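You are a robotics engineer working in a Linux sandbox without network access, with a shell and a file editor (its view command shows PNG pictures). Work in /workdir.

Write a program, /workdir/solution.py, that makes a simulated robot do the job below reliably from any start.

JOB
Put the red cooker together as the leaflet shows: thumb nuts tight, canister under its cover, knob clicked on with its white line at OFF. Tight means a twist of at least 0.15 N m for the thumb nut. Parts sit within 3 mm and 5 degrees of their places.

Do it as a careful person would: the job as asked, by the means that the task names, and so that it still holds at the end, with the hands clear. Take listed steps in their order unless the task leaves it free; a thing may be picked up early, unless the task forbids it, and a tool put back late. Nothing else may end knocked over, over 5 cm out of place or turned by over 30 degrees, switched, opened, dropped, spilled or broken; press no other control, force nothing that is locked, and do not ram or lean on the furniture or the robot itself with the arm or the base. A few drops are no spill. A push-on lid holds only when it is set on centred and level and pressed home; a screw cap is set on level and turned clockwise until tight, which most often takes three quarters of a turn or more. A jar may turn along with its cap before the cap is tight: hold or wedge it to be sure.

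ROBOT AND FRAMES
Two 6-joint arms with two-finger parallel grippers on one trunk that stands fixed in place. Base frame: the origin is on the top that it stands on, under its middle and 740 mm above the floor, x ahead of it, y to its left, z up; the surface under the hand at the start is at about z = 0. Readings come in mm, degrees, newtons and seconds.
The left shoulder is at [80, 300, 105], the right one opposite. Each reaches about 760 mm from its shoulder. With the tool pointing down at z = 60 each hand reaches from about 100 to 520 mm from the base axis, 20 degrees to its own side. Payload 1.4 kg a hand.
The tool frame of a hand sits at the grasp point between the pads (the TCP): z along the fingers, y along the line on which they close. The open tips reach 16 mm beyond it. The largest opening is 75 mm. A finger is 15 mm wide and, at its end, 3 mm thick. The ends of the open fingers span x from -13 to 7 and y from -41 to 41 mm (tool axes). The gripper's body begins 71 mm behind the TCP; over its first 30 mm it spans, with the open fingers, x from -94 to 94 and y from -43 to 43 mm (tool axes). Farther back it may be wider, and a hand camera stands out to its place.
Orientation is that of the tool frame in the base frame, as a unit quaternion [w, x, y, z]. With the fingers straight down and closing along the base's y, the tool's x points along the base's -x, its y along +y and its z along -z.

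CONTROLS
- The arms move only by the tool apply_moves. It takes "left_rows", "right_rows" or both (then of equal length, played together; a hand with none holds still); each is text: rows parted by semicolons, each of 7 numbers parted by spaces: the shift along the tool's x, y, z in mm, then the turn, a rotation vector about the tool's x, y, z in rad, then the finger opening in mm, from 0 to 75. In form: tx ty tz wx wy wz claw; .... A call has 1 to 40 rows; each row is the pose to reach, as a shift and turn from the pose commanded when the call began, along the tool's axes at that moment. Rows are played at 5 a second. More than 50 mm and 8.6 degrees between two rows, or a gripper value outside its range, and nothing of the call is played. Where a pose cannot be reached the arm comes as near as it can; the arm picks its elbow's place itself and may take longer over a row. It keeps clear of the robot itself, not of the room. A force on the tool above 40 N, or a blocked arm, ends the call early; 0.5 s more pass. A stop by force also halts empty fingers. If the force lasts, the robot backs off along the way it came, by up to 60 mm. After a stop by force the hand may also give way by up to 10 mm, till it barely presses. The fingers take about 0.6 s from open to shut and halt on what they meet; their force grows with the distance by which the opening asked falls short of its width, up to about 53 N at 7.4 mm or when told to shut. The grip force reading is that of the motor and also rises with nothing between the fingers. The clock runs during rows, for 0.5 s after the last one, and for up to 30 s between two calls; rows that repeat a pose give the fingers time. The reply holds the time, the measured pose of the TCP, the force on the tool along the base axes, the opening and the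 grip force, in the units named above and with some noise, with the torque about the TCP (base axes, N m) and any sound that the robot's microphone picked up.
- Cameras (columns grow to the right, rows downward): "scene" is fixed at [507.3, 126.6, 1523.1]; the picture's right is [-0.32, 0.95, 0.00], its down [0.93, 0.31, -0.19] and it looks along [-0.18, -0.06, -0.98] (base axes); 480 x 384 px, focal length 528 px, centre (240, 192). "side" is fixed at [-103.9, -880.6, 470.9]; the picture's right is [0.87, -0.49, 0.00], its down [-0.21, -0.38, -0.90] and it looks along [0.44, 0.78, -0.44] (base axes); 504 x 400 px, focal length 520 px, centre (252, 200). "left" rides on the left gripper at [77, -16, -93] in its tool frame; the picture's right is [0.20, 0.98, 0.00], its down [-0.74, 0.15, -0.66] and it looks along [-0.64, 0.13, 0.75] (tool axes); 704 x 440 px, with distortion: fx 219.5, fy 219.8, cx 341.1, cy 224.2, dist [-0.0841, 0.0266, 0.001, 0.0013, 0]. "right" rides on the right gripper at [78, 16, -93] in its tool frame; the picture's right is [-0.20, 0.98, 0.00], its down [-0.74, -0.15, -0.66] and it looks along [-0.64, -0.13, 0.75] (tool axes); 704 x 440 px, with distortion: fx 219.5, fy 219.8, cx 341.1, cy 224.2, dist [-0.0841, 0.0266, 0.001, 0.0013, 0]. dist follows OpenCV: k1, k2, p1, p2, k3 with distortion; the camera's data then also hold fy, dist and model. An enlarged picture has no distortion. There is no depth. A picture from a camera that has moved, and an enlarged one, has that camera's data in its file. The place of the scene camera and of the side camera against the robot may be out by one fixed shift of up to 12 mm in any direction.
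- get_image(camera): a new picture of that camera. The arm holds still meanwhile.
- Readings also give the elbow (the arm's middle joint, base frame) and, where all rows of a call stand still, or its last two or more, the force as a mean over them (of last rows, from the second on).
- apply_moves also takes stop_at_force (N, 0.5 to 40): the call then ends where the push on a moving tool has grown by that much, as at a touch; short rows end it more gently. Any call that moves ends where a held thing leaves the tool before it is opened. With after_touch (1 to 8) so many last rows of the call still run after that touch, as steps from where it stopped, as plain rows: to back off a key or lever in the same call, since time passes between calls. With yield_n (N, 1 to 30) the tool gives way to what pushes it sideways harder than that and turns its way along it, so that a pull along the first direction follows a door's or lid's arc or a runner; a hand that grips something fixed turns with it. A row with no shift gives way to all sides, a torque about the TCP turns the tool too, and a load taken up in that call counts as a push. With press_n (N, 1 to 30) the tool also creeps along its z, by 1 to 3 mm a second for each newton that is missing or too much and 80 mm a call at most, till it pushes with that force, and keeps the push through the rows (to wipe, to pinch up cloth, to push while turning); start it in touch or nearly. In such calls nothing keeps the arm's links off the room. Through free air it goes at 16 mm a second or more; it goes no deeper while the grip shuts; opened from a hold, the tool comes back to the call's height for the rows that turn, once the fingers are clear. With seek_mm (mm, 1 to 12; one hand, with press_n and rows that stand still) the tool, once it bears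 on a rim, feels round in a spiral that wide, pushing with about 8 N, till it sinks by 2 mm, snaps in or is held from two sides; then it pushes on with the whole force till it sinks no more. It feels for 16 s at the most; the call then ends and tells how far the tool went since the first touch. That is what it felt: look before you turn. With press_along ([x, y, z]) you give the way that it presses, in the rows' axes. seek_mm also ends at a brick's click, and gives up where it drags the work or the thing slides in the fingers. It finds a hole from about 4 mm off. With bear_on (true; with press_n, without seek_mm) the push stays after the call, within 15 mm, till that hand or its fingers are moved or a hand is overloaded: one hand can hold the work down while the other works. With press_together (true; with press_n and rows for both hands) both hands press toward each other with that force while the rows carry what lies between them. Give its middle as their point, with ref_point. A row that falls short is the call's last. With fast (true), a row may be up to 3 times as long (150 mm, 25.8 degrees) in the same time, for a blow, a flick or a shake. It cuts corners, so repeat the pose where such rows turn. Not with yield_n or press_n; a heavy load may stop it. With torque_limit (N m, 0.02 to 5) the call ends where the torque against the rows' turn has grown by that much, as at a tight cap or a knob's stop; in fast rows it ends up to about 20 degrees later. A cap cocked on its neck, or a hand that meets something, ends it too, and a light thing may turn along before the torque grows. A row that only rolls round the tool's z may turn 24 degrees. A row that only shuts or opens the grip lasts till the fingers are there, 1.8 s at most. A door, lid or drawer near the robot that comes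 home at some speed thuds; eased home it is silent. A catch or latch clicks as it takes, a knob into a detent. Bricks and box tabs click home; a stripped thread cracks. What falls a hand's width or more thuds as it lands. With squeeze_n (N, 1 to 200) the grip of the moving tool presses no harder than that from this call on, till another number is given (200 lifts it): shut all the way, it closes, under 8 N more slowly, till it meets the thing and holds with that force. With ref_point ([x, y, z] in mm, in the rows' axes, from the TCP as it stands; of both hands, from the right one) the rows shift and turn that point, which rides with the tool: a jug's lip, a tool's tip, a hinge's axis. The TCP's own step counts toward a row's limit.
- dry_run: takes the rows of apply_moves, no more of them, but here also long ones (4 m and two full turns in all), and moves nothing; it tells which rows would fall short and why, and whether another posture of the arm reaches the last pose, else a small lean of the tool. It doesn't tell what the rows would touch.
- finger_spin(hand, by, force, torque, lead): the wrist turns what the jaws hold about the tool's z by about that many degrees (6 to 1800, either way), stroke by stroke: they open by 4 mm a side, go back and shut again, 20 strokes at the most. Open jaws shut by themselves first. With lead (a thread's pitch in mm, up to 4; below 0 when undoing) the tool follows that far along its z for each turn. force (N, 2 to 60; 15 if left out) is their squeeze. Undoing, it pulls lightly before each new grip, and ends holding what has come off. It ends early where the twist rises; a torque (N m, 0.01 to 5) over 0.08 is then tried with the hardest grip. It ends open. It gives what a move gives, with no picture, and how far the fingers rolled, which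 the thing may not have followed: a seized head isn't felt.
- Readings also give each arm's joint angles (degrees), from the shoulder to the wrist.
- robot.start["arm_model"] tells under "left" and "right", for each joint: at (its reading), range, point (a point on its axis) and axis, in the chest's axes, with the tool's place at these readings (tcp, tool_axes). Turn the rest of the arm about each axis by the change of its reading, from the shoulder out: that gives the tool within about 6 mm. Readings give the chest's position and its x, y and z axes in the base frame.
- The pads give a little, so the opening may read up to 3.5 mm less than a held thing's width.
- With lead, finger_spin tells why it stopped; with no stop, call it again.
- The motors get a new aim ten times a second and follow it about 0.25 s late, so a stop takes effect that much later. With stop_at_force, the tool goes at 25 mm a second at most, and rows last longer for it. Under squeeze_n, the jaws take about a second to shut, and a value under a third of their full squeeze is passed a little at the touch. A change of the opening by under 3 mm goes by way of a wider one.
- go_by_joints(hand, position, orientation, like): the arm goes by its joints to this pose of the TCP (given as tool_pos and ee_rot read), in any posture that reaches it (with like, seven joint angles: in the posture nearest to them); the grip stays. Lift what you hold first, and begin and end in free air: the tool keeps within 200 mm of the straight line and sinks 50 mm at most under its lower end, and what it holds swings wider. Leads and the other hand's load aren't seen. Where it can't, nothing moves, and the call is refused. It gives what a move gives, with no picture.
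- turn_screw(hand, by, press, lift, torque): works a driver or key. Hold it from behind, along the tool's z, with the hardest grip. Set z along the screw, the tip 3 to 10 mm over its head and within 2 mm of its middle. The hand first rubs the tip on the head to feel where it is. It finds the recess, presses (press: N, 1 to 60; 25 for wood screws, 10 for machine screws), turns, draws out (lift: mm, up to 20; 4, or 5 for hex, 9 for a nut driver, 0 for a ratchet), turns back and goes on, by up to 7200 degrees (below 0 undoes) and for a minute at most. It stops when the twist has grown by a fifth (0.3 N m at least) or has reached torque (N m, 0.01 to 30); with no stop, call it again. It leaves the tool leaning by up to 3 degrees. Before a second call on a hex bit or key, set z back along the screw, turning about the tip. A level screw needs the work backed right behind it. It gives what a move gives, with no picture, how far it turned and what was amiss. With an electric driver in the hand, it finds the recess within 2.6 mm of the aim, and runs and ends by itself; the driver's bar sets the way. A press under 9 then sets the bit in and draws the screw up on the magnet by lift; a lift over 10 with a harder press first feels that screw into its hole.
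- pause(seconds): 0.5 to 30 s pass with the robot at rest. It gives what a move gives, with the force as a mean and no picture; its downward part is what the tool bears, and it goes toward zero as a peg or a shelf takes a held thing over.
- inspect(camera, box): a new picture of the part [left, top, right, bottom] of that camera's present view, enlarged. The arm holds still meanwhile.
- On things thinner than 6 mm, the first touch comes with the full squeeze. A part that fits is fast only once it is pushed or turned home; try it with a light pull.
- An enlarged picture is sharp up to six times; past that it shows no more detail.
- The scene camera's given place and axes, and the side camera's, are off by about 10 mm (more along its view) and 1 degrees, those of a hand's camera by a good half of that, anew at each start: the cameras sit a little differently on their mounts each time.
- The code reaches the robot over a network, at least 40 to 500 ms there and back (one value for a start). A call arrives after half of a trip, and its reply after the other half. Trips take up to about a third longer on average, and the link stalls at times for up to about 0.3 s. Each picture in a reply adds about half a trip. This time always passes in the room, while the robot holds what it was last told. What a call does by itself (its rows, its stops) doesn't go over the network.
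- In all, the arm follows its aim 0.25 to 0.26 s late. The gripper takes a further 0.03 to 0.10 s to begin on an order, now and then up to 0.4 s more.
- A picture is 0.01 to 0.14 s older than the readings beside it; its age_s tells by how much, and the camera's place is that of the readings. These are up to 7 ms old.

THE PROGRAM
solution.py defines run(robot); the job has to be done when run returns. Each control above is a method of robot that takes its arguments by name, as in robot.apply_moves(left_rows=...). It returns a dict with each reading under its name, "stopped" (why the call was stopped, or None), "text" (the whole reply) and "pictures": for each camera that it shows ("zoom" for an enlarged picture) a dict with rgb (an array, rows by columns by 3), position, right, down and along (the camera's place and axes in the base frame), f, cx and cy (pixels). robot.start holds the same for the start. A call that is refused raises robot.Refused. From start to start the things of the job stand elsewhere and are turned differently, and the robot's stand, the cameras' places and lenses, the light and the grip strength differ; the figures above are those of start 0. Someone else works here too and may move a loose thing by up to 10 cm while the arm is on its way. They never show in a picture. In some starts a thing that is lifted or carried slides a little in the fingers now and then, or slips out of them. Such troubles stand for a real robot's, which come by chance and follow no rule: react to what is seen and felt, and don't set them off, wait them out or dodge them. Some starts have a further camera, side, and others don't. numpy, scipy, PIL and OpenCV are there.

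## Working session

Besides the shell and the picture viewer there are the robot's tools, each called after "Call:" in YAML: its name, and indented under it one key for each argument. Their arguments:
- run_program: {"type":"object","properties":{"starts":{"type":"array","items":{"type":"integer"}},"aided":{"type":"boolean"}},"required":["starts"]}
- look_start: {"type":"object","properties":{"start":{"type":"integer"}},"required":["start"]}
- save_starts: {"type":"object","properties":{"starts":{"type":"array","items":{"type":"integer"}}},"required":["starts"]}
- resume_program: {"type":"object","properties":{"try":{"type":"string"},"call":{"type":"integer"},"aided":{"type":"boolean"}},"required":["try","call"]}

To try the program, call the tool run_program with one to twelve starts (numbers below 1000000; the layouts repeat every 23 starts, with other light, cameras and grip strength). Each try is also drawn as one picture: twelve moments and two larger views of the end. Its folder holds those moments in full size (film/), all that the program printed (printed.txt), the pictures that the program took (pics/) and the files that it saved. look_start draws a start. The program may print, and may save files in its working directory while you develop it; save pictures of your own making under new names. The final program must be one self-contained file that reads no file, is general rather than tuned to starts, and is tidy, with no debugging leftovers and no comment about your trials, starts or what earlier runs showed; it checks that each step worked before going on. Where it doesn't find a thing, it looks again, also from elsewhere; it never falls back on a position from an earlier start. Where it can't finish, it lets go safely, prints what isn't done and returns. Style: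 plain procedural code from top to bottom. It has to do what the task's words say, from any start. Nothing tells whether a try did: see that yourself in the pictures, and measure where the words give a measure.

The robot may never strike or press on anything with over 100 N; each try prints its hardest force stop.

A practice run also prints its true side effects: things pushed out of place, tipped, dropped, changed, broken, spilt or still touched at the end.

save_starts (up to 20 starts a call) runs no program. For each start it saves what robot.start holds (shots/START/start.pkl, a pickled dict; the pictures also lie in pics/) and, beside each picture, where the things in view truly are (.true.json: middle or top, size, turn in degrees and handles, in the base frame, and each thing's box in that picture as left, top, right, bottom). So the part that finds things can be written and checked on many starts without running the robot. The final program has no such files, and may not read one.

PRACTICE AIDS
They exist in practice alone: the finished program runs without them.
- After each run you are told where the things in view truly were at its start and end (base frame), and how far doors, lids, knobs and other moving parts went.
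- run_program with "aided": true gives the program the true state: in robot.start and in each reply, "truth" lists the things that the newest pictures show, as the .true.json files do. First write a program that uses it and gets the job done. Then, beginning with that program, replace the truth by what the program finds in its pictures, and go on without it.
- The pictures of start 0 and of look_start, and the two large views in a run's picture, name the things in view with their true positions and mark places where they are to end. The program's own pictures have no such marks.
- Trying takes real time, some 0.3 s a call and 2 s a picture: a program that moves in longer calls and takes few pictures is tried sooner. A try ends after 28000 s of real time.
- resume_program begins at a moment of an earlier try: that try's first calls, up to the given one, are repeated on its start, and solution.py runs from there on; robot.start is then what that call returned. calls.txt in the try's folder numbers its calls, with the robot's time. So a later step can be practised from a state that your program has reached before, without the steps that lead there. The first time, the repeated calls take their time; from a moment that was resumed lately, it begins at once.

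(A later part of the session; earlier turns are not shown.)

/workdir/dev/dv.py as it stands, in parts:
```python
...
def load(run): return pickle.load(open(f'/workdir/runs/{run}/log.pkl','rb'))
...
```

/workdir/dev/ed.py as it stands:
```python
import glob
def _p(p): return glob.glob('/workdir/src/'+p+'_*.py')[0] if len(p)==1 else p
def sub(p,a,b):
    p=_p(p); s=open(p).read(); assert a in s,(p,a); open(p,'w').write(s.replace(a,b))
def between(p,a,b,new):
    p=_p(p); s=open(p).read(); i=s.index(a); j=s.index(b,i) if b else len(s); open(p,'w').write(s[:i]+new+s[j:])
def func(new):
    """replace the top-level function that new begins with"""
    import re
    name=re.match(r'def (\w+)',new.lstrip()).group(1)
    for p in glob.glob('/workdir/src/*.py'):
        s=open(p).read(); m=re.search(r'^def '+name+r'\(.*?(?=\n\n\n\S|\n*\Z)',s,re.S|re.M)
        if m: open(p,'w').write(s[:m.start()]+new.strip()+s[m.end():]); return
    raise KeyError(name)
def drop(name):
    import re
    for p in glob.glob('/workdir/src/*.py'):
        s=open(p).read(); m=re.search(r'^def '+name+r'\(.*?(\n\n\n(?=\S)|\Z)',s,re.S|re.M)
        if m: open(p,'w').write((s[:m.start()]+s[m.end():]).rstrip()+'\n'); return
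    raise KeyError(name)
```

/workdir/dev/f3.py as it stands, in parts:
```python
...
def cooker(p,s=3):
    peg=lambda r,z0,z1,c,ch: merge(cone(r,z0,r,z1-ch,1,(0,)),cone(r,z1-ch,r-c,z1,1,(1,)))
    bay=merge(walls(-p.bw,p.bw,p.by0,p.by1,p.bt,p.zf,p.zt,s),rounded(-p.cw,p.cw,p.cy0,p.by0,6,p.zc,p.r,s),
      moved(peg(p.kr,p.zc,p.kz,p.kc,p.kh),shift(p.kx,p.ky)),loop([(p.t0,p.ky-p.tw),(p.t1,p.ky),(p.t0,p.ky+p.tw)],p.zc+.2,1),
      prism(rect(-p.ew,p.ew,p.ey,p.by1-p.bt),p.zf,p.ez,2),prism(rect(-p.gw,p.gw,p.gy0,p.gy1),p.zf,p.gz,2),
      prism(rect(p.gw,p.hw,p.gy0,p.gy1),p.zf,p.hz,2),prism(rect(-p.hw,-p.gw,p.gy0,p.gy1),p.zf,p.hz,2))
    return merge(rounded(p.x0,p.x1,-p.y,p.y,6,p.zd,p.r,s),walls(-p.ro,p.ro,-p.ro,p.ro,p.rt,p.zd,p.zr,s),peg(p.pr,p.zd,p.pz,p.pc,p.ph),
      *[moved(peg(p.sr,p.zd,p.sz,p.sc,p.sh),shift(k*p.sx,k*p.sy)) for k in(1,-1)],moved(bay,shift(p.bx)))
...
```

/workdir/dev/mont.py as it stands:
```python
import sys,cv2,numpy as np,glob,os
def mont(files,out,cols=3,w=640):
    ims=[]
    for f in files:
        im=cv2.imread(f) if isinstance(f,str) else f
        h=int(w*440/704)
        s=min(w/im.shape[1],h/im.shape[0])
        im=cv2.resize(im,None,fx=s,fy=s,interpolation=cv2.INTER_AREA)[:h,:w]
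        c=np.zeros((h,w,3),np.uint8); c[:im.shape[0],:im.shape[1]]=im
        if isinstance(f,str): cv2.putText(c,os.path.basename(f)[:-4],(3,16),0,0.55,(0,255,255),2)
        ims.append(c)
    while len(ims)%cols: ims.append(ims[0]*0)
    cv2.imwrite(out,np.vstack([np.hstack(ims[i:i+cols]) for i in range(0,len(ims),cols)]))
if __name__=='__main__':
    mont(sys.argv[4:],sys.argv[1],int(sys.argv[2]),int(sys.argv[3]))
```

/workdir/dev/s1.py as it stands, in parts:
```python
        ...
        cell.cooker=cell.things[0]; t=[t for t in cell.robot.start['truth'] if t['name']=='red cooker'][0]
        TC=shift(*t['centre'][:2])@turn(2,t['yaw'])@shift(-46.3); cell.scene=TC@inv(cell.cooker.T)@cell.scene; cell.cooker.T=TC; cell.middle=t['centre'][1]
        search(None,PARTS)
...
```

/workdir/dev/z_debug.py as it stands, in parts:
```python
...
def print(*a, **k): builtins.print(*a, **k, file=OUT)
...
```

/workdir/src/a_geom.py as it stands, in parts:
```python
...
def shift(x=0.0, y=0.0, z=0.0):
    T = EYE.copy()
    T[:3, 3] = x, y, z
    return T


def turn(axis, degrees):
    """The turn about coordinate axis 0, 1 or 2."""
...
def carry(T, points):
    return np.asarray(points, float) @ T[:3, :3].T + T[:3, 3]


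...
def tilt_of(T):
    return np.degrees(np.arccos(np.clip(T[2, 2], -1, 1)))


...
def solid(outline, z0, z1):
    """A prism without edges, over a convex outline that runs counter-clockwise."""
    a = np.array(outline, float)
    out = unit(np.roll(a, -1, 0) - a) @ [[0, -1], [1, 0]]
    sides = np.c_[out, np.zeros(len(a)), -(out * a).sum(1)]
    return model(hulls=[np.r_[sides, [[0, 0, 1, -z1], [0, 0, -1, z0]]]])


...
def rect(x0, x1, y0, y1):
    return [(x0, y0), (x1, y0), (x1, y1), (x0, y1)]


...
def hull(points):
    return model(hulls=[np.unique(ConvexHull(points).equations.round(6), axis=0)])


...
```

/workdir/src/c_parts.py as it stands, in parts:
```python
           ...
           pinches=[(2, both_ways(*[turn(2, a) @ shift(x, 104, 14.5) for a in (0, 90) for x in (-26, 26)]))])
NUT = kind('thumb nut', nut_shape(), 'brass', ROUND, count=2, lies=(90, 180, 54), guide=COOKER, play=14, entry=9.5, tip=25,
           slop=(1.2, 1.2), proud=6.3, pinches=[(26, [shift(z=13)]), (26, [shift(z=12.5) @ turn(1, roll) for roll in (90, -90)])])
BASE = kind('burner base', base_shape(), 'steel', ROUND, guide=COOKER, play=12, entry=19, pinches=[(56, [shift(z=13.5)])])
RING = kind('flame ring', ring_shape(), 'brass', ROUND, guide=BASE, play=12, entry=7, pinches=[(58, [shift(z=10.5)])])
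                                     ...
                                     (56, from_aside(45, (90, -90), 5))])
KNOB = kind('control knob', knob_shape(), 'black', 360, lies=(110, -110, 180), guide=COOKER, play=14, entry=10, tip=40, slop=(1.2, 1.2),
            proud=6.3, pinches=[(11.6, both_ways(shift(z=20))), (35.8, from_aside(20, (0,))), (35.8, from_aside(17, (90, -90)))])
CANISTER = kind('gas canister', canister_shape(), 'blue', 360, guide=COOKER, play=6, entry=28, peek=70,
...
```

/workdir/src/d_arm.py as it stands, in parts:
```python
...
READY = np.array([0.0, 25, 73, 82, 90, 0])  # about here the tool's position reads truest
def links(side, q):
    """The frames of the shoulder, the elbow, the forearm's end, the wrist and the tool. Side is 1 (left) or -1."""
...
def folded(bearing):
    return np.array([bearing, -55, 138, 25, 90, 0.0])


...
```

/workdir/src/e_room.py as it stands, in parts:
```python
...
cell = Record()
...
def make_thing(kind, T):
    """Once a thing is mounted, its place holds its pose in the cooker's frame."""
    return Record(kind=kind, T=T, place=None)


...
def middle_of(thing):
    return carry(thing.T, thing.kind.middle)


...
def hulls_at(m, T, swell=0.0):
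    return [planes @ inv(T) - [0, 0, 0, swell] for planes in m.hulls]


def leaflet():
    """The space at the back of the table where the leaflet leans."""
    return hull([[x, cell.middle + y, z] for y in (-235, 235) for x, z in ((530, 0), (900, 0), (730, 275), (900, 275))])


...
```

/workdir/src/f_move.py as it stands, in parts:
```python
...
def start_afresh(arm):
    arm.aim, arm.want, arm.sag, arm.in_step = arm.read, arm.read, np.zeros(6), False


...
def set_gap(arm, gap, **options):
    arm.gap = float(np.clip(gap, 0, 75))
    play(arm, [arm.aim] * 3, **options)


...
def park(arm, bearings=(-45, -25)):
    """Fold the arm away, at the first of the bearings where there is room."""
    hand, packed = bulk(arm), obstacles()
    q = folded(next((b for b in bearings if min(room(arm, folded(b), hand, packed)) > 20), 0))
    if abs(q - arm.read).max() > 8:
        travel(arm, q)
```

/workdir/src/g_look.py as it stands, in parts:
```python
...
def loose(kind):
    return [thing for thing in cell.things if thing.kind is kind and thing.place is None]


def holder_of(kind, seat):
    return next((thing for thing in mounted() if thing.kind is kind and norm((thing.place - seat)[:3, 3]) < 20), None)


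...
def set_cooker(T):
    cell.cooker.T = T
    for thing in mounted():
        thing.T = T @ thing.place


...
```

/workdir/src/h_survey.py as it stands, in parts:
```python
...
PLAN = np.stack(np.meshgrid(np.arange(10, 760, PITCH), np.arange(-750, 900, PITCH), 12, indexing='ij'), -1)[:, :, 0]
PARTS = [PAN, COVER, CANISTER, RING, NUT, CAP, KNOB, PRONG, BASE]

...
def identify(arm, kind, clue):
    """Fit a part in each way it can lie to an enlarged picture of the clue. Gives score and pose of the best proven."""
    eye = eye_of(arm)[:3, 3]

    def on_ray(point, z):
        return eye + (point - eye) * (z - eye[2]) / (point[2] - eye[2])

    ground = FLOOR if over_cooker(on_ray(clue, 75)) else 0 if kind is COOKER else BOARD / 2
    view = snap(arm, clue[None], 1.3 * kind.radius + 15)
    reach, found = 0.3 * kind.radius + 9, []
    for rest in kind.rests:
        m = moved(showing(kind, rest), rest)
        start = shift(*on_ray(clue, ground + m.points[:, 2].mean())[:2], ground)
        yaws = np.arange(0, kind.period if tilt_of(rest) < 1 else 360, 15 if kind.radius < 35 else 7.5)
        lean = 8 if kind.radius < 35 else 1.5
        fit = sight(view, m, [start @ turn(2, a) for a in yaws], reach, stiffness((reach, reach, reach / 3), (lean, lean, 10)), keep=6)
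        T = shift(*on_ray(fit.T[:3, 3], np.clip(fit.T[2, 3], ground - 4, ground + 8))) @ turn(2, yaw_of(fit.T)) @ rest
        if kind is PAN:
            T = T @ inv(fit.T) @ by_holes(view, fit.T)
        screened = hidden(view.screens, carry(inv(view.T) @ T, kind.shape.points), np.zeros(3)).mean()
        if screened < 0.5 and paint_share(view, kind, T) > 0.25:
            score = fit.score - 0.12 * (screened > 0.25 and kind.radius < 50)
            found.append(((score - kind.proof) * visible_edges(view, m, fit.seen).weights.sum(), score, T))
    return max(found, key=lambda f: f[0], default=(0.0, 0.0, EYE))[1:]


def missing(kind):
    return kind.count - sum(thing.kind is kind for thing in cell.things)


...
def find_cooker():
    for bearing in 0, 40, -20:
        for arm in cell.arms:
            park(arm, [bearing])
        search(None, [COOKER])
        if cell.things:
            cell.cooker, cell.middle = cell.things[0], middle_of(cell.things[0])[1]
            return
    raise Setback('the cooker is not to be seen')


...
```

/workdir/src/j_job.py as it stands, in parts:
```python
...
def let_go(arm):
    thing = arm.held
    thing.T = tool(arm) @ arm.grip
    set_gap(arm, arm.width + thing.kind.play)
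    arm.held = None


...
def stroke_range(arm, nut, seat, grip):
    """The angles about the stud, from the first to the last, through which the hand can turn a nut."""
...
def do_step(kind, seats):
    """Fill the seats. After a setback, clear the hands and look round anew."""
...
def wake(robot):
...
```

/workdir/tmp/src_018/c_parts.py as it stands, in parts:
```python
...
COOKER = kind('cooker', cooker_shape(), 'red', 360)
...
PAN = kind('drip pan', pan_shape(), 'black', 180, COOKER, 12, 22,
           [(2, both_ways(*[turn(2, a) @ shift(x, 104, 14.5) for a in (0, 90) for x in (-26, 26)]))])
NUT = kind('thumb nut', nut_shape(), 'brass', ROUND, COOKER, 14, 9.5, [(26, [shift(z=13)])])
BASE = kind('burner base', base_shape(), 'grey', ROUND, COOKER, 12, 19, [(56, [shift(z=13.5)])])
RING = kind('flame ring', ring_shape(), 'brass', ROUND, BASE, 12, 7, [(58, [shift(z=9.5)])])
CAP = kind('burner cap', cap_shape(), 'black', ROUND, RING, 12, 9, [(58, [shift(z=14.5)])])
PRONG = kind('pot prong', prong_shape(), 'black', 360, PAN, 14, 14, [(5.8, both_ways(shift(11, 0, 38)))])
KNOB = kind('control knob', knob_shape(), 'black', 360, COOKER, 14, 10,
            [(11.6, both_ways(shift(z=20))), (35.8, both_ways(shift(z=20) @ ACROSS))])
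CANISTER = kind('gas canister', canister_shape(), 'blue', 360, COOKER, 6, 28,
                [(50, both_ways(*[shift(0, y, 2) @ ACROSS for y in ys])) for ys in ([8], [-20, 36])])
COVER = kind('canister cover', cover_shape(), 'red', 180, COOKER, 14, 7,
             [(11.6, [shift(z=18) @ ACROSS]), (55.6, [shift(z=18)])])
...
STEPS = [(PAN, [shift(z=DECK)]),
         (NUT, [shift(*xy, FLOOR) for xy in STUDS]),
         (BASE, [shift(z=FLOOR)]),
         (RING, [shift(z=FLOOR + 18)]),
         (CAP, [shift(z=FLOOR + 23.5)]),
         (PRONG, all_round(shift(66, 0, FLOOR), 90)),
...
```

View /workdir/tmp/a.png

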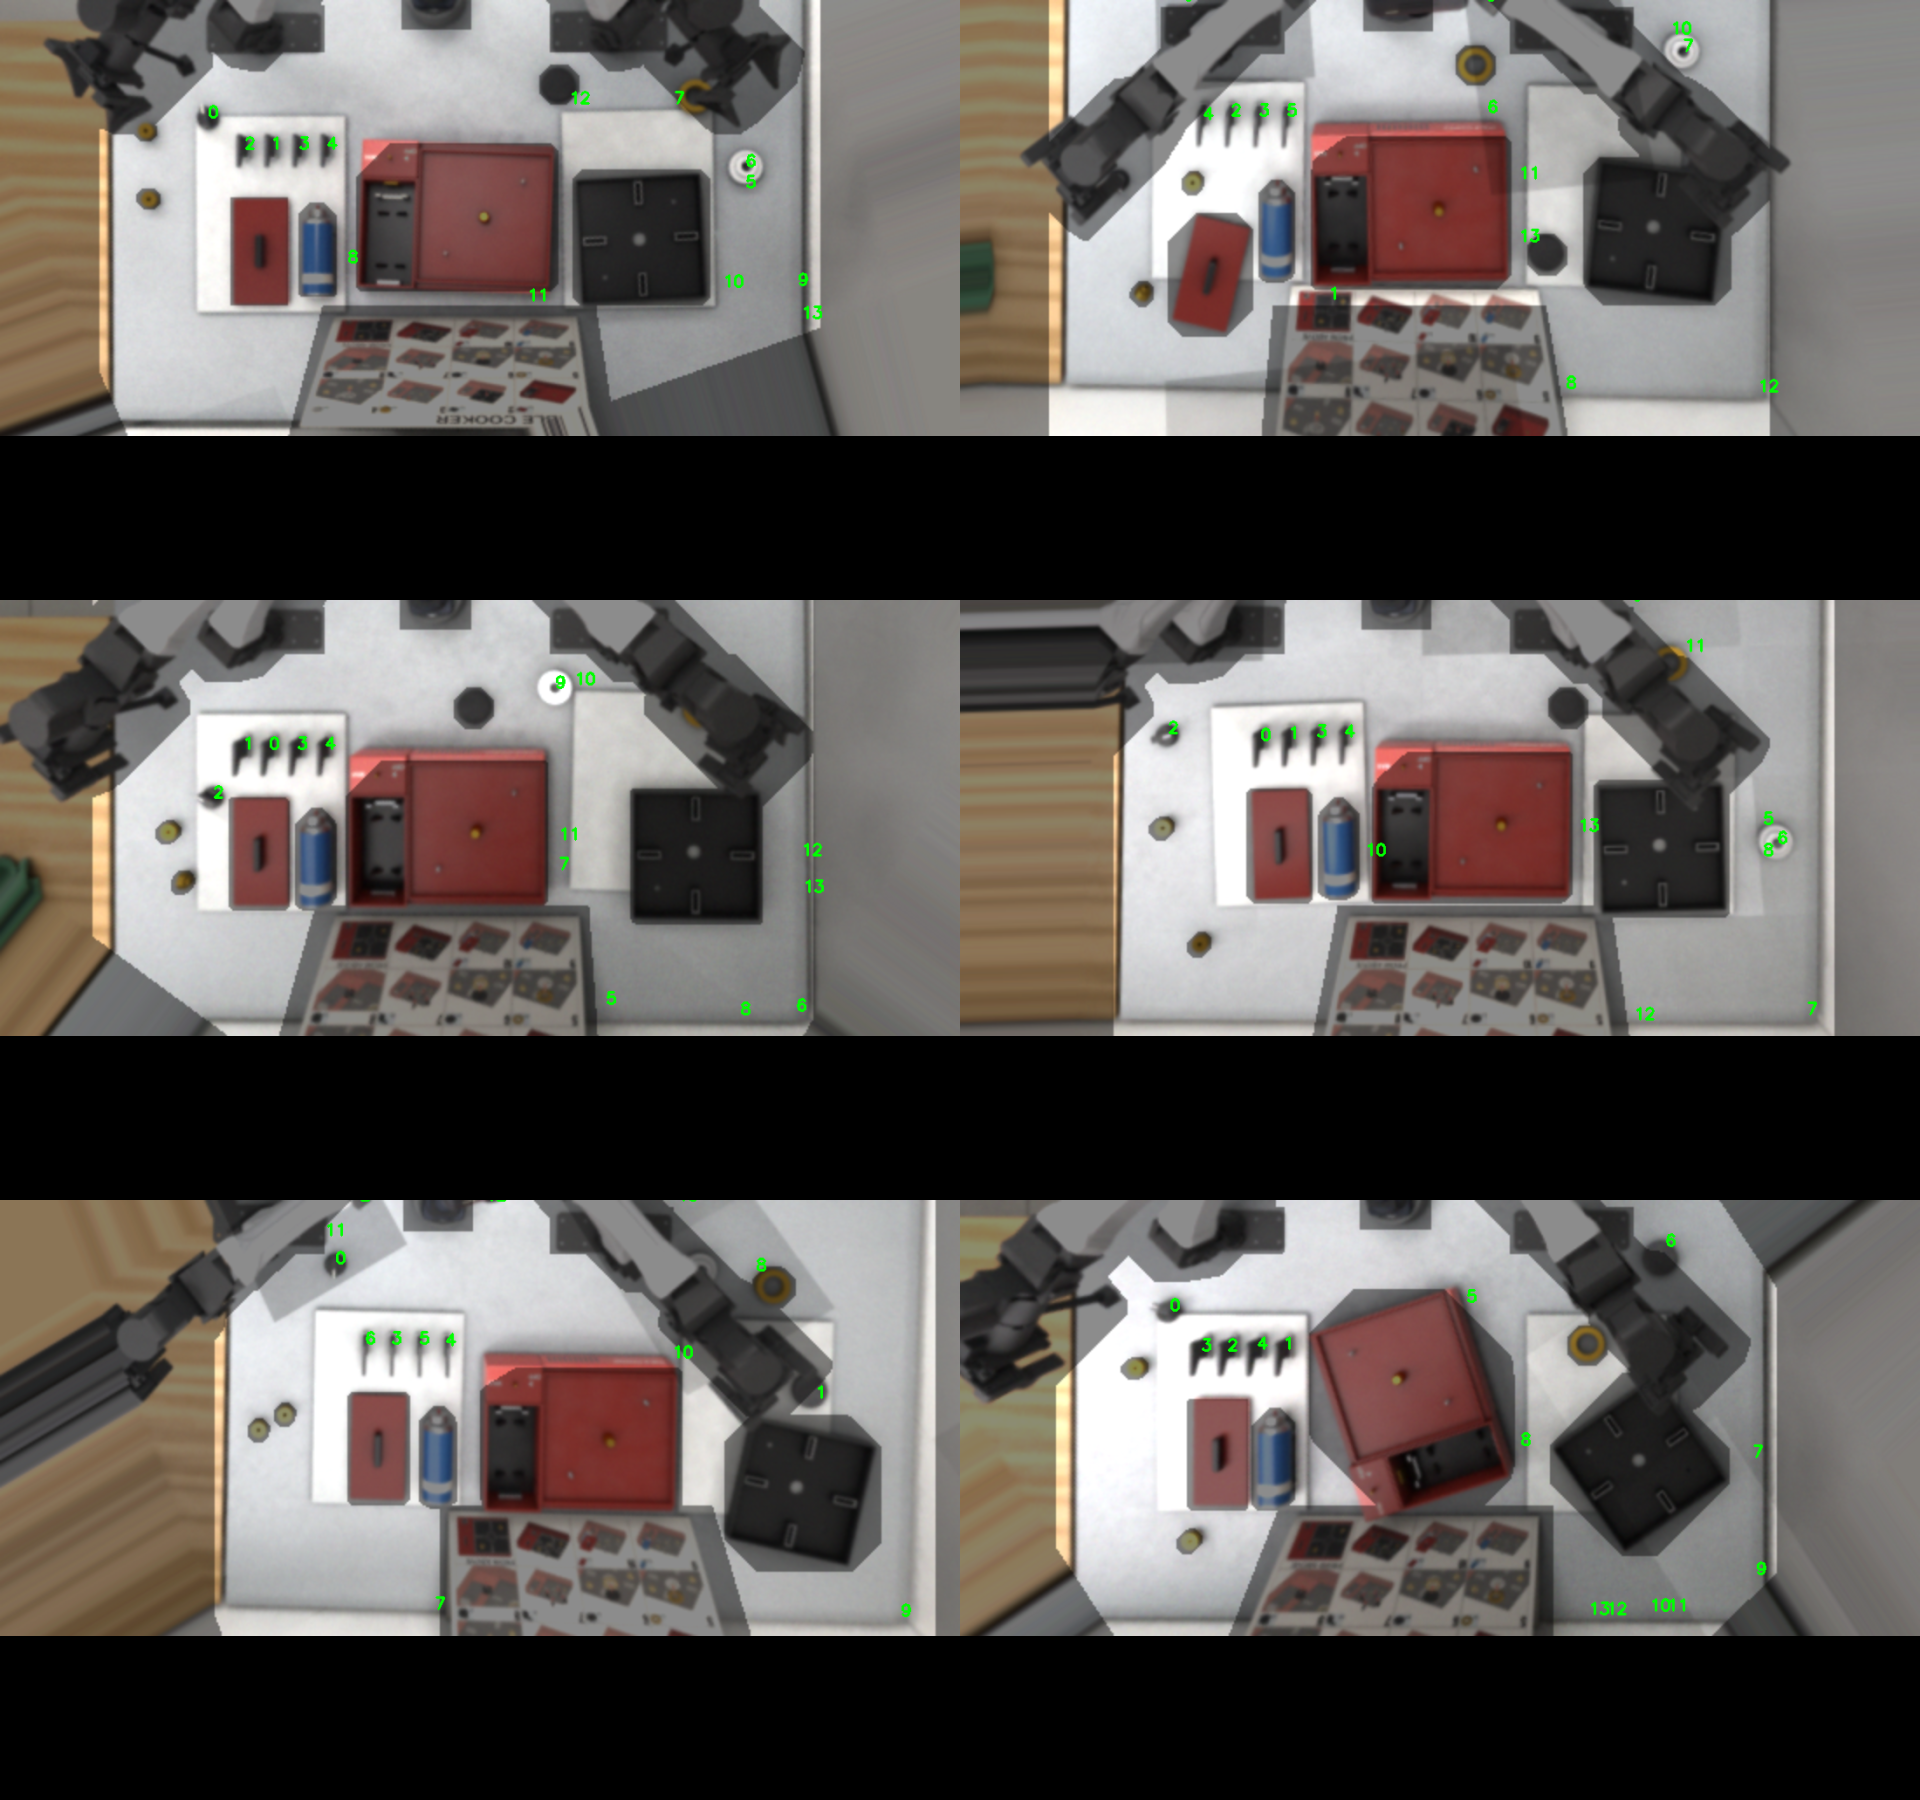

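```bash
cd /workdir/dev; cat > /tmp/e2.py <<'EOF'
from ed import *
sub('h',"score = fit.score - 0.12 * (screened","score = fit.score - 0.05 * (tilt_of(rest) > 1) - 0.12 * (screened")
sub('h',"PARTS = [PAN, COVER, CANISTER, RING, NUT, CAP, KNOB, PRONG, BASE]","PARTS = [PAN, COVER, CANISTER, RING, NUT, CAP, PRONG, KNOB, BASE]")
sub('c',"lies=(90, 180, 54), guide=COOKER, play=14, entry=9.5, tip=25,\n           slop","lies=(90, 180, 54), proof=0.44, guide=COOKER, play=14,\n           entry=9.5, tip=25, slop")
sub('c',"proud=6.3, pinches=[(26","proud=6.3,\n           pinches=[(26")
sub('c',"lies=(110, -110, 180), guide=COOKER, play=14, entry=10, tip=40, slop=(1.2, 1.2),\n            proud=6.3, pinches","lies=(110, -110, 180), proof=0.52, guide=COOKER, play=14,\n            entry=10, tip=40, slop=(1.2, 1.2), proud=6.3,\n            pinches")
func('''def leaflet():
    """The space behind the cooker where the leaflet leans."""
    return hull([[x, cell.middle + y, z] for y in (-235, 235) for x, z in ((cell.foot, 0), (900, 0), (cell.foot + 200, 275), (900, 275))])''')
sub('h',"""            cell.cooker, cell.middle = cell.things[0], middle_of(cell.things[0])[1]
""","""            cell.cooker, cell.middle = cell.things[0], middle_of(cell.things[0])[1]
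            cell.foot = np.clip(carry(cell.cooker.T, COOKER.corners)[:, 0].max() + 15, 500, 530)
""")
EOF
PYTHONPATH=. python3 /tmp/e2.py; sed -i "s/cell.middle=t\['centre'\]\[1\]/cell.middle=t['centre'][1]; cell.foot=515/" s1.py; ls ../shots/0/pics; python3 -c "
import json
d=json.load(open('../shots/2/pics/000_scene.true.json')); 
for t in (d if isinstance(d,list) else d['things']): print({k:v for k,v in t.items() if k!='box'})" | cut -c1-200; cat m7.py
```

```text
000_left.json
000_left.png
000_left.true.json
000_right.json
000_right.png
000_right.true.json
000_scene.json
000_scene.png
000_scene.true.json
000_side.json
000_side.png
000_side.true.json
{'name': 'red cooker', 'centre': [343.0, 21.0, 42.0], 'size': [318.0, 246.0, 83.0], 'yaw': -89.0, 'tilt': 0, 'foot_top_z': [0.0, 83.0]}
{'name': 'drip pan', 'centre': [391.0, 436.0, 19.0], 'size': [210.0, 210.0, 22.0], 'yaw': -96.0, 'tilt': 0, 'foot_top_z': [8.0, 30.0]}
{'name': 'burner base', 'centre': [90.0, 478.0, 13.0], 'size': [56.0, 56.0, 25.0], 'yaw': 94.0, 'tilt': 0, 'foot_top_z': [0.0, 25.0]}
{'name': 'flame ring', 'centre': [120.0, 132.0, 7.0], 'size': [58.0, 58.0, 14.0], 'yaw': -85.0, 'tilt': 0, 'foot_top_z': [0.0, 14.0]}
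{'name': 'burner cap', 'centre': [435.0, 254.0, 16.0], 'size': [58.0, 58.0, 16.0], 'yaw': -172.0, 'tilt': 0, 'foot_top_z': [8.0, 24.0]}
{'name': 'pot prong', 'centre': [222.0, -187.0, 34.0], 'size': [56.0, 6.0, 52.0], 'yaw': 180.0, 'tilt': 0, 'foot_top_z': [8.0, 60.0]}
{'name': 'pot prong', 'centre': [222.0, -234.0, 34.0], 'size': [56.0, 6.0, 52.0], 'yaw': 180.0, 'tilt': 0, 'foot_top_z': [8.0, 60.0]}
{'name': 'pot prong', 'centre': [222.0, -281.0, 34.0], 'size': [56.0, 6.0, 52.0], 'yaw': 180.0, 'tilt': 0, 'foot_top_z': [8.0, 60.0]}
{'name': 'pot prong', 'centre': [222.0, -328.0, 34.0], 'size': [56.0, 6.0, 52.0], 'yaw': 180.0, 'tilt': 0, 'foot_top_z': [8.0, 60.0]}
{'name': 'blue gas canister', 'centre': [390.0, -199.0, 37.0], 'size': [50.0, 155.0, 50.0], 'yaw': -90.0, 'tilt': 0, 'foot_top_z': [12.0, 62.0]}
{'name': 'canister cover', 'centre': [481.0, -313.0, 21.0], 'size': [94.0, 182.0, 26.0], 'yaw': 77.0, 'tilt': 0, 'foot_top_z': [8.0, 34.0]}
{'name': 'thumb nut', 'centre': [323.0, -344.0, 17.0], 'size': [26.0, 26.0, 18.0], 'yaw': 87.0, 'tilt': 0, 'foot_top_z': [8.0, 26.0]}
{'name': 'thumb nut', 'centre': [515.0, -429.0, 13.0], 'size': [26.0, 26.0, 18.0], 'yaw': -121.0, 'tilt': 90, 'foot_top_z': [-3.0, 29.0]}
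{'name': 'control knob', 'centre': [331.0, -478.0, 13.0], 'size': [38.0, 38.0, 26.0], 'yaw': -127.0, 'tilt': 0, 'foot_top_z': [0.0, 26.0]}
{'name': 'slotted draining board', 'centre': [325.0, -287.0, 13.0], 'size': [260.0, 340.0, 26.0], 'yaw': -90.0, 'tilt': 0, 'foot_top_z': [0.0, 26.0]}
{'name': 'grey draining board', 'centre': [325.0, 353.0, 4.0], 'size': [260.0, 340.0, 8.0], 'yaw': -90.0, 'tilt': 0, 'foot_top_z': [0.0, 8.0]}
from dv import *
import dv,time
# offline calibration + planner check on recorded views
for run in sys.argv[1:]:
    L,V=rviews(run); st=L[0][3]
    class R: start=dict(st,pictures={c:dict(p,rgb=np.zeros((384,480,3) if c=='scene' else (440,704,3))) for c,p in st['pictures'].items()})
    old=Upk(open(sorted(glob.glob(f'/workdir/runs/{run}/ck*.pkl'))[0],'rb')).load()
    wake(R); t=[t for t in st['truth'] if t['name']=='red cooker'][0]; TC=shift(*t['centre'][:2])@turn(2,t['yaw'])@shift(-46.3)
    cell.cooker=make_thing(COOKER,TC); cell.things=[cell.cooker]; cell.middle=t['centre'][1]
    v=dress(V[30]); f=sight(v,COOKER.shape,[TC],40,stiffness(25,1.5)); set_cooker(shift(*f.T[:2,3])@turn(2,yaw_of(f.T))); S=[(v,f)]
    for arm,o in list(zip(cell.arms,old['arms']))[::-1]:
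        arm.mount=arm.seen_mount=o.seen_mount
        vs=[V[e[0]+1] for e in L if e[1]=='pause' and V[e[0]+1].cam==arm.name]; it=iter(vs)
        dv.calibrate_mount=lambda a:0; dv.travel=lambda *a:0; dv.ask=lambda *a,**k:0; dv.snap=lambda *a:dress(next(it)); t0=time.time()
        S=calibrate(arm,S); print(run,arm.name,'%.0fs'%(time.time()-t0),[round(f.score,2) for v,f in S],tw(inv(TC)@cell.cooker.T),arm.offsets,arm.drift)
    cell.things+=[t for t in old['things'] if t.kind is not None and t.kind is not COOKER]; cell.bare[:]=True
    for k,seats in STEPS:
        t0=time.time(); p=plan_step(k,seats); print(k.name,'%.1f'%p.cost,p.arm.name,p.seated,'%.0fs'%(time.time()-t0),end='; ')
        for th,s in zip(loose(k),seats): th.place=s; set_cooker(cell.cooker.T)
```

```bash
cd /workdir/dev; cat > sim.py <<'EOF'
"""offline kinematic sim: python3 sim.py seed layouts..."""
from dv import *
import dv,time,json,traceback
KN = {'red cooker': COOKER, 'drip pan': PAN, 'thumb nut': NUT, 'burner base': BASE, 'flame ring': RING, 'burner cap': CAP, 'pot prong': PRONG, 'control knob': KNOB, 'blue gas canister': CANISTER, 'canister cover': COVER}
def truths(s):
    out=[]
    for f in sorted(glob.glob(f'../shots/{s}/pics/*.true.json')):
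        d=json.load(open(f))
        for t in (d if isinstance(d,list) else d['things']):
            if not any(t['name']==o['name'] and t['centre']==o['centre'] for o in out): out.append(t)
    return out
def tpose(t):
    k = KN[t['name']]; x, y, z = t['centre']
    if k is COOKER: return shift(x, y) @ turn(2, t['yaw']) @ shift(-46.3)
    return shift(x, y, z) @ turn(2, t['yaw']) @ turn(0,t['tilt'] if t['tilt']>60 else 0) @ shift(*-k.middle)
class Fake:
    Refused=KeyError
    def __init__(s,n): s.start=pickle.load(open(f'../shots/{n}/start.pkl','rb')); s.n=0
def setup(n,seed=0):
    wake(Fake(n)); R=np.random.default_rng(seed*100+n); ts=truths(n)
    cell.things=[make_thing(KN[t['name']],tpose(t)) for t in ts if t['name'] in KN]; cell.cooker=[t for t in cell.things if t.kind is COOKER][0]
    cell.middle=middle_of(cell.cooker)[1]; cell.foot=np.clip(carry(cell.cooker.T, COOKER.corners)[:, 0].max() + 15, 500, 530)
    cell.bare[:]=(abs(PLAN[...,1]-cell.middle)<570)
    for t in ts:
        if 'board' in t['name']:
            d=(abs(PLAN[...,:2]-t['centre'][:2])-[170,130]).max(-1); cell.bare&=abs(d)>10
    cell.fixtures = [hulls_at(solid(rect(-8, 32, -7, 7), -8, 16), t.T)[0] for t in loose(PRONG)]+[hulls_at(solid(rect(-28, 28, -55, 55), -37, -12), t.T)[0] for t in loose(CANISTER)]
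    cell.reply=dict(cell.reply)
    for a in cell.arms:
        if seed: a.offsets=R.normal(0,1,6)*[.6,.6,.6,2,2,2]; a.drift=R.normal(0,3,3)+(links(a.side, READY)[-1] - links(a.side, READY + a.offsets)[-1])[:3, 3]
        a.read=folded(-30); start_afresh(a); a.in_step=True
    return ts
def play(arm,aims,pace=30,**o):
    arm.aim=arm.read=np.array(aims[-1]); cell.reply[arm.name+'_finger_gap']=max(arm.gap,arm.width if arm.gap==0 else 0); return True
def screw(arm,seat,grip):
    f,l=stroke_range(arm,arm.held,seat,grip); OUT.append('s%d'%(f-l)); arm.held.T=cell.cooker.T@seat; arm.held=None; set_gap(arm,40)
_sink=sink
def sink(arm,goal,step,push,steer=False):
    if arm.held and sys._getframe(1).f_code.co_name=='set_down': goal=shift(z=12)@goal
    if sys._getframe(1).f_code.co_name=='engage': goal=shift(z=2)@goal
    return _sink(arm,goal,step,push,steer)
_sd=set_down
def set_down(plan): _sd(plan); plan.thing.T=plan.end
_ps=plan_step
def plan_step(kind,seats):
    p=_ps(kind,seats)
    if p.cost<1e9: OUT.append('%s%s:%s%.0f/%d'%('' if p.seated else '~',kind.name.split()[-1][:4],p.arm.name[0].upper(),p.cost,np.degrees(np.arcsin(-p.grip[2, 0])).round()))
    return p
class Setback(Exception):
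    def __init__(s,t): OUT.append('<<%s @%s>>'%(t,'/'.join(f.name for f in traceback.extract_stack()[-4:-1]))); super().__init__(t)
def survey(*a,**k):
    for a in cell.arms: park(a)
nop=lambda *a,**k:None
OUT=[]
vars(dv).update(play=play,screw=screw,sink=sink,set_down=set_down,plan_step=plan_step,Setback=Setback,survey=survey,print=nop,ask=nop,look_at=nop,look_in_hand=nop,look_at_cooker=nop,look_at_seat=nop,sits=lambda *a:True,click_on=lambda arm,*a:let_go(arm))
if __name__=='__main__':
    only=os.environ.get('ONLY')
    for n in sys.argv[2:]:
        setup(int(n),int(sys.argv[1])); OUT.clear(); t0=time.time()
        for kind,seats in STEPS:
            if missing(kind): OUT.append('(no %s)'%kind.name); continue
            if only and kind.name.split()[-1] not in only or not do_step(kind,seats):
                if not only or kind.name.split()[-1] in only: OUT.append('FAILED')
                for th,s in zip(loose(kind),[s for s in seats if not holder_of(kind,s)]): th.place=s; set_cooker(cell.cooker.T)
                for a in cell.arms: a.held=None
        o=[x for i,x in enumerate(OUT) if not x.startswith('<<') or x not in OUT[:i]]
        print(n,'%.0fs'%(time.time()-t0),' '.join(o)[:700],flush=True)
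EOF
(timeout 570 python3 sim.py 1 $(seq 0 2 22) > /tmp/o1.txt 2>&1 & timeout 570 python3 sim.py 1 $(seq 1 2 22) > /tmp/o2.txt 2>&1; wait); cat /tmp/o1.txt /tmp/o2.txt
```

```text
0 41s pan:L1/0 <<the fingers missed the drip pan @do_step/move_part/grasp>> pan:L1/0 nut:R0/20 <<the fingers missed the thumb nut @do_step/move_part/grasp>> nut:R0/20 s105 nut:R1/25 s90 base:L0/5 <<the fingers missed the burner base @do_step/move_part/grasp>> base:L1/-10 ring:L0/5 cap:L1/-10 pron:R1/20 <<the fingers missed the pot prong @do_step/move_part/grasp>> pron:R4/25 pron:R2/20 pron:L0/15 pron:L3/30 pron:L0/5 pron:R3/15 pron:R1/20 ~knob:R3/-5 <<the fingers missed the control knob @do_step/move_part/grasp>> ~knob:R4/0 knob:R4/-5 cani:R2/5 <<the fingers missed the gas canister @do_step/move_part/grasp>> cani:R4/10 cove:R0/10 <<the fingers missed the canister cover @do_step/move_part/grasp>> c
2 98s pan:L1/0 <<the fingers missed the drip pan @do_step/move_part/grasp>> pan:L1/5 nut:R0/15 <<the fingers missed the thumb nut @do_step/move_part/grasp>> nut:R0/15 s135 ~nut:R11/-55 nut:L0/10 nut:L0/15 s150 base:L0/5 <<the fingers missed the burner base @do_step/move_part/grasp>> base:L0/10 ring:L0/10 <<the left arm has no clear way @engage/travel/route>> <<the left arm has no clear way @set_down/travel/route>> ring:L0/15 cap:L0/5 pron:R1/10 <<the fingers missed the pot prong @do_step/move_part/grasp>> pron:R3/15 pron:L0/15 pron:R10/-35 pron:R13/-35 pron:R15/30 pron:R1/20 pron:R4/20 knob:R0/0 <<the fingers missed the control knob @do_step/move_part/grasp>> knob:R1/5 knob:R2/25 knob:R3/25 ~knob:
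4 59s pan:L1/0 <<the fingers missed the drip pan @do_step/move_part/grasp>> pan:L1/0 nut:R2/35 <<the fingers missed the thumb nut @do_step/move_part/grasp>> nut:R2/35 s75 ~nut:R2/5 nut:L0/10 nut:L0/15 s150 base:L0/10 <<the fingers missed the burner base @do_step/move_part/grasp>> base:L0/5 ring:L0/5 cap:L0/10 pron:L0/5 <<the fingers missed the pot prong @do_step/move_part/grasp>> pron:R2/30 pron:L2/-5 pron:R5/30 pron:L0/15 pron:R3/35 pron:L1/20 knob:R1/10 <<the fingers missed the control knob @do_step/move_part/grasp>> ~knob:R4/5 knob:R0/10 knob:R2/5 knob:R3/25 ~knob:R4/5 knob:R4/5 knob:R5/5 knob:R5/-20 cani:R2/15 <<the fingers missed the gas canister @do_step/move_part/grasp>> cani:R4/10 cove:R0/
6 64s pan:L1/0 <<the fingers missed the drip pan @do_step/move_part/grasp>> pan:L1/0 nut:R0/20 <<the fingers missed the thumb nut @do_step/move_part/grasp>> nut:R0/20 s120 nut:R1/25 s120 base:L0/10 <<the fingers missed the burner base @do_step/move_part/grasp>> base:L0/5 ring:L0/5 cap:L2/-15 pron:R0/20 <<the fingers missed the pot prong @do_step/move_part/grasp>> pron:R14/30 pron:R3/15 pron:R5/35 pron:L0/15 pron:R3/20 pron:R19/35 pron:L3/30 pron:L0/5 pron:R15/30 pron:R1/15 pron:R4/35 ~knob:R3/0 <<the fingers missed the control knob @do_step/move_part/grasp>> ~knob:R3/0 ~knob:R4/20 ~knob:R5/25 knob:R5/-10 cani:R2/5 <<the fingers missed the gas canister @do_step/move_part/grasp>> cani:R4/10 cove:R0/
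8 63s pan:L1/0 <<the fingers missed the drip pan @do_step/move_part/grasp>> pan:L1/0 nut:R0/10 <<the fingers missed the thumb nut @do_step/move_part/grasp>> nut:R0/5 s150 nut:R1/20 s105 base:L0/10 <<the fingers missed the burner base @do_step/move_part/grasp>> base:L0/5 ring:L0/10 cap:L0/10 pron:R0/10 <<the fingers missed the pot prong @do_step/move_part/grasp>> pron:R3/20 pron:L0/15 pron:R0/5 pron:L3/10 pron:R0/10 pron:L0/10 pron:R1/5 ~knob:R4/0 <<the fingers missed the control knob @do_step/move_part/grasp>> ~knob:R4/0 knob:R1/25 ~cani:R5/20 <<the fingers missed the gas canister @do_step/move_part/grasp>> ~cani:R7/10 cani:L3/15 cani:L5/10 cove:R6/35 <<the fingers missed the canister cover @do_st
10 36s pan:L1/15 <<the fingers missed the drip pan @do_step/move_part/grasp>> pan:L1/15 nut:R1/25 <<the fingers missed the thumb nut @do_step/move_part/grasp>> nut:R1/25 s90 nut:R3/35 s90 base:L0/10 <<the fingers missed the burner base @do_step/move_part/grasp>> base:L0/5 ring:L0/-5 cap:L0/5 pron:L1/20 <<the fingers missed the pot prong @do_step/move_part/grasp>> pron:R2/30 pron:R3/20 pron:L0/15 pron:R2/30 pron:R3/20 pron:L2/-10 knob:R2/0 <<the fingers missed the control knob @do_step/move_part/grasp>> ~knob:R3/0 knob:R0/0 cani:R2/10 <<the fingers missed the gas canister @do_step/move_part/grasp>> cani:R4/5 cove:R0/10 <<the fingers missed the canister cover @do_step/move_part/grasp>> cove:R1/10 cov
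12 63s pan:L2/0 <<the fingers missed the drip pan @do_step/move_part/grasp>> pan:L2/25 nut:R1/25 <<the fingers missed the thumb nut @do_step/move_part/grasp>> nut:R1/25 s105 ~nut:R11/65 nut:L0/5 nut:L1/-5 s150 base:L1/10 <<the fingers missed the burner base @do_step/move_part/grasp>> base:L1/5 ring:L0/10 cap:L0/10 pron:R0/20 <<the fingers missed the pot prong @do_step/move_part/grasp>> pron:R4/25 pron:L0/10 pron:L3/25 pron:R2/20 pron:L0/20 pron:R14/30 pron:R14/30 pron:R1/25 pron:R4/25 knob:R0/0 <<the fingers missed the control knob @do_step/move_part/grasp>> knob:R3/15 cani:R2/10 <<the fingers missed the gas canister @do_step/move_part/grasp>> cani:R4/5 cove:R0/10 <<the fingers missed the canister 
14 95s pan:L1/10 <<the fingers missed the drip pan @do_step/move_part/grasp>> pan:L1/15 nut:R0/15 <<the fingers missed the thumb nut @do_step/move_part/grasp>> nut:R0/15 s135 nut:R1/20 s120 base:L0/10 <<the fingers missed the burner base @do_step/move_part/grasp>> base:L0/5 <<no hand can bring the flame ring to its place @<module>/do_step/move_part>> FAILED cap:L0/10 pron:R0/20 <<the fingers missed the pot prong @do_step/move_part/grasp>> pron:R2/15 pron:L0/15 pron:L3/30 pron:R3/10 pron:R10/-35 pron:R13/-35 pron:R1/20 pron:L3/35 knob:R1/5 <<the fingers missed the control knob @do_step/move_part/grasp>> ~knob:R3/0 knob:R3/25 ~knob:R3/5 knob:R0/0 knob:R2/25 cani:R2/5 <<the fingers missed the gas cani
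16 47s pan:L2/25 <<the fingers missed the drip pan @do_step/move_part/grasp>> pan:L3/30 nut:R0/15 <<the fingers missed the thumb nut @do_step/move_part/grasp>> nut:R0/15 s150 nut:R1/20 s105 base:L0/10 <<the fingers missed the burner base @do_step/move_part/grasp>> base:L0/10 ring:L0/-5 cap:L5/-30 pron:R2/15 <<the fingers missed the pot prong @do_step/move_part/grasp>> pron:R1/20 pron:R4/5 pron:L0/20 pron:L3/20 pron:R3/10 pron:R12/-30 pron:R15/-30 knob:R0/0 <<the fingers missed the control knob @do_step/move_part/grasp>> ~knob:R3/0 knob:R0/0 cani:R2/5 <<the fingers missed the gas canister @do_step/move_part/grasp>> cani:R4/10 cove:R0/5 <<the fingers missed the canister cover @do_step/move_part/grasp
1 81s pan:L1/0 <<the fingers missed the drip pan @do_step/move_part/grasp>> pan:L1/5 ~nut:R2/5 <<the fingers missed the thumb nut @do_step/move_part/grasp>> ~nut:R2/5 nut:L0/10 nut:L0/10 s150 ~nut:R2/5 nut:L0/10 s150 base:L0/5 <<the fingers missed the burner base @do_step/move_part/grasp>> base:L0/5 ring:L0/10 cap:L0/10 pron:L0/5 <<the fingers missed the pot prong @do_step/move_part/grasp>> pron:L0/5 pron:L0/10 pron:L0/5 pron:L0/15 pron:L2/-10 ~knob:R3/0 <<the fingers missed the control knob @do_step/move_part/grasp>> knob:R5/-25 knob:R5/20 ~knob:R6/-15 knob:L1/15 ~knob:R3/0 knob:L0/10 cani:L2/15 <<the fingers missed the gas canister @do_step/move_part/grasp>> cani:L4/10 cove:L2/30 <<the fingers m
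3 65s pan:L1/5 <<the fingers missed the drip pan @do_step/move_part/grasp>> pan:L1/5 nut:R0/10 <<the fingers missed the thumb nut @do_step/move_part/grasp>> nut:R0/5 s90 nut:R1/25 s150 base:L0/10 <<the fingers missed the burner base @do_step/move_part/grasp>> base:L0/5 ring:L0/10 cap:L0/5 pron:R0/5 <<the fingers missed the pot prong @do_step/move_part/grasp>> pron:R2/25 pron:L0/10 pron:L2/30 pron:R0/5 pron:L8/5 pron:R1/5 pron:L3/35 ~knob:R4/5 <<the fingers missed the control knob @do_step/move_part/grasp>> ~knob:R4/-15 knob:R4/10 ~knob:R5/25 knob:R1/10 knob:R3/25 cani:R4/25 <<the fingers missed the gas canister @do_step/move_part/grasp>> cani:R5/15 cove:R1/25 <<the fingers missed the canister cove
5 112s pan:L1/15 <<the fingers missed the drip pan @do_step/move_part/grasp>> pan:L2/15 nut:R0/10 <<the fingers missed the thumb nut @do_step/move_part/grasp>> nut:R0/5 s150 nut:R1/20 s120 base:L0/10 <<the fingers missed the burner base @do_step/move_part/grasp>> base:L0/5 ring:L0/10 cap:L0/5 pron:R0/5 <<the fingers missed the pot prong @do_step/move_part/grasp>> pron:R0/10 pron:L0/15 pron:R2/5 pron:L0/5 pron:R0/20 pron:R3/15 pron:L2/30 ~knob:R3/0 <<the fingers missed the control knob @do_step/move_part/grasp>> knob:R4/-20 ~knob:R4/10 knob:R1/20 knob:R4/-20 knob:R4/25 ~knob:R4/5 ~knob:R4/10 knob:R1/20 knob:R4/-20 knob:R4/25 FAILED ~cani:R5/10 <<the fingers missed the gas canister @do_step/move_part
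7 141s pan:L1/5 <<the fingers missed the drip pan @do_step/move_part/grasp>> pan:L1/0 ~nut:R3/0 <<the fingers missed the thumb nut @do_step/move_part/grasp>> ~nut:R3/0 nut:L0/5 nut:L2/5 s150 ~nut:R2/5 nut:L0/20 s150 base:L0/5 <<the fingers missed the burner base @do_step/move_part/grasp>> base:L0/10 ring:L0/10 cap:L5/-25 pron:L0/0 <<the fingers missed the pot prong @do_step/move_part/grasp>> pron:L1/0 pron:L0/5 pron:L0/10 pron:L0/15 pron:L2/-5 ~knob:R3/0 <<the fingers missed the control knob @do_step/move_part/grasp>> knob:R3/-15 ~knob:R4/15 knob:L0/5 knob:R1/20 knob:L1/10 knob:L3/15 knob:R3/-15 knob:R3/30 cani:L2/15 <<the fingers missed the gas canister @do_step/move_part/grasp>> ~cani:R4/10 cani:
9 49s pan:L1/5 <<the fingers missed the drip pan @do_step/move_part/grasp>> pan:L1/5 nut:R0/20 <<the fingers missed the thumb nut @do_step/move_part/grasp>> nut:R0/20 s150 ~nut:R8/40 nut:R0/10 s150 base:L0/15 <<the fingers missed the burner base @do_step/move_part/grasp>> base:L0/15 ring:R0/10 <<the fingers missed the flame ring @do_step/move_part/grasp>> ring:R0/10 cap:R1/-10 pron:R0/5 <<the fingers missed the pot prong @do_step/move_part/grasp>> pron:R1/5 pron:L0/15 pron:L3/30 pron:R0/10 pron:L2/30 pron:R0/5 pron:R3/15 knob:R1/0 <<the fingers missed the control knob @do_step/move_part/grasp>> knob:R1/5 knob:R1/-5 knob:R3/25 knob:R3/-10 knob:R4/-20 cani:R2/10 <<the fingers missed the gas canister
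11 97s pan:L1/0 <<the fingers missed the drip pan @do_step/move_part/grasp>> pan:L1/10 ~nut:R2/10 <<the fingers missed the thumb nut @do_step/move_part/grasp>> ~nut:R2/5 nut:L0/5 nut:L0/10 s150 ~nut:R2/10 nut:L0/10 s150 base:L0/10 <<the fingers missed the burner base @do_step/move_part/grasp>> base:L0/5 ring:L0/5 cap:L0/-5 pron:L1/20 <<the fingers missed the pot prong @do_step/move_part/grasp>> pron:R2/35 pron:R5/35 pron:L0/15 pron:L3/-10 pron:R4/35 pron:L0/10 knob:R1/10 <<the fingers missed the control knob @do_step/move_part/grasp>> ~knob:R4/0 knob:R4/10 ~knob:R5/-20 knob:R0/10 ~cani:R4/5 <<the fingers missed the gas canister @do_step/move_part/grasp>> cani:R5/25 cove:R1/25 <<the fingers missed t
```

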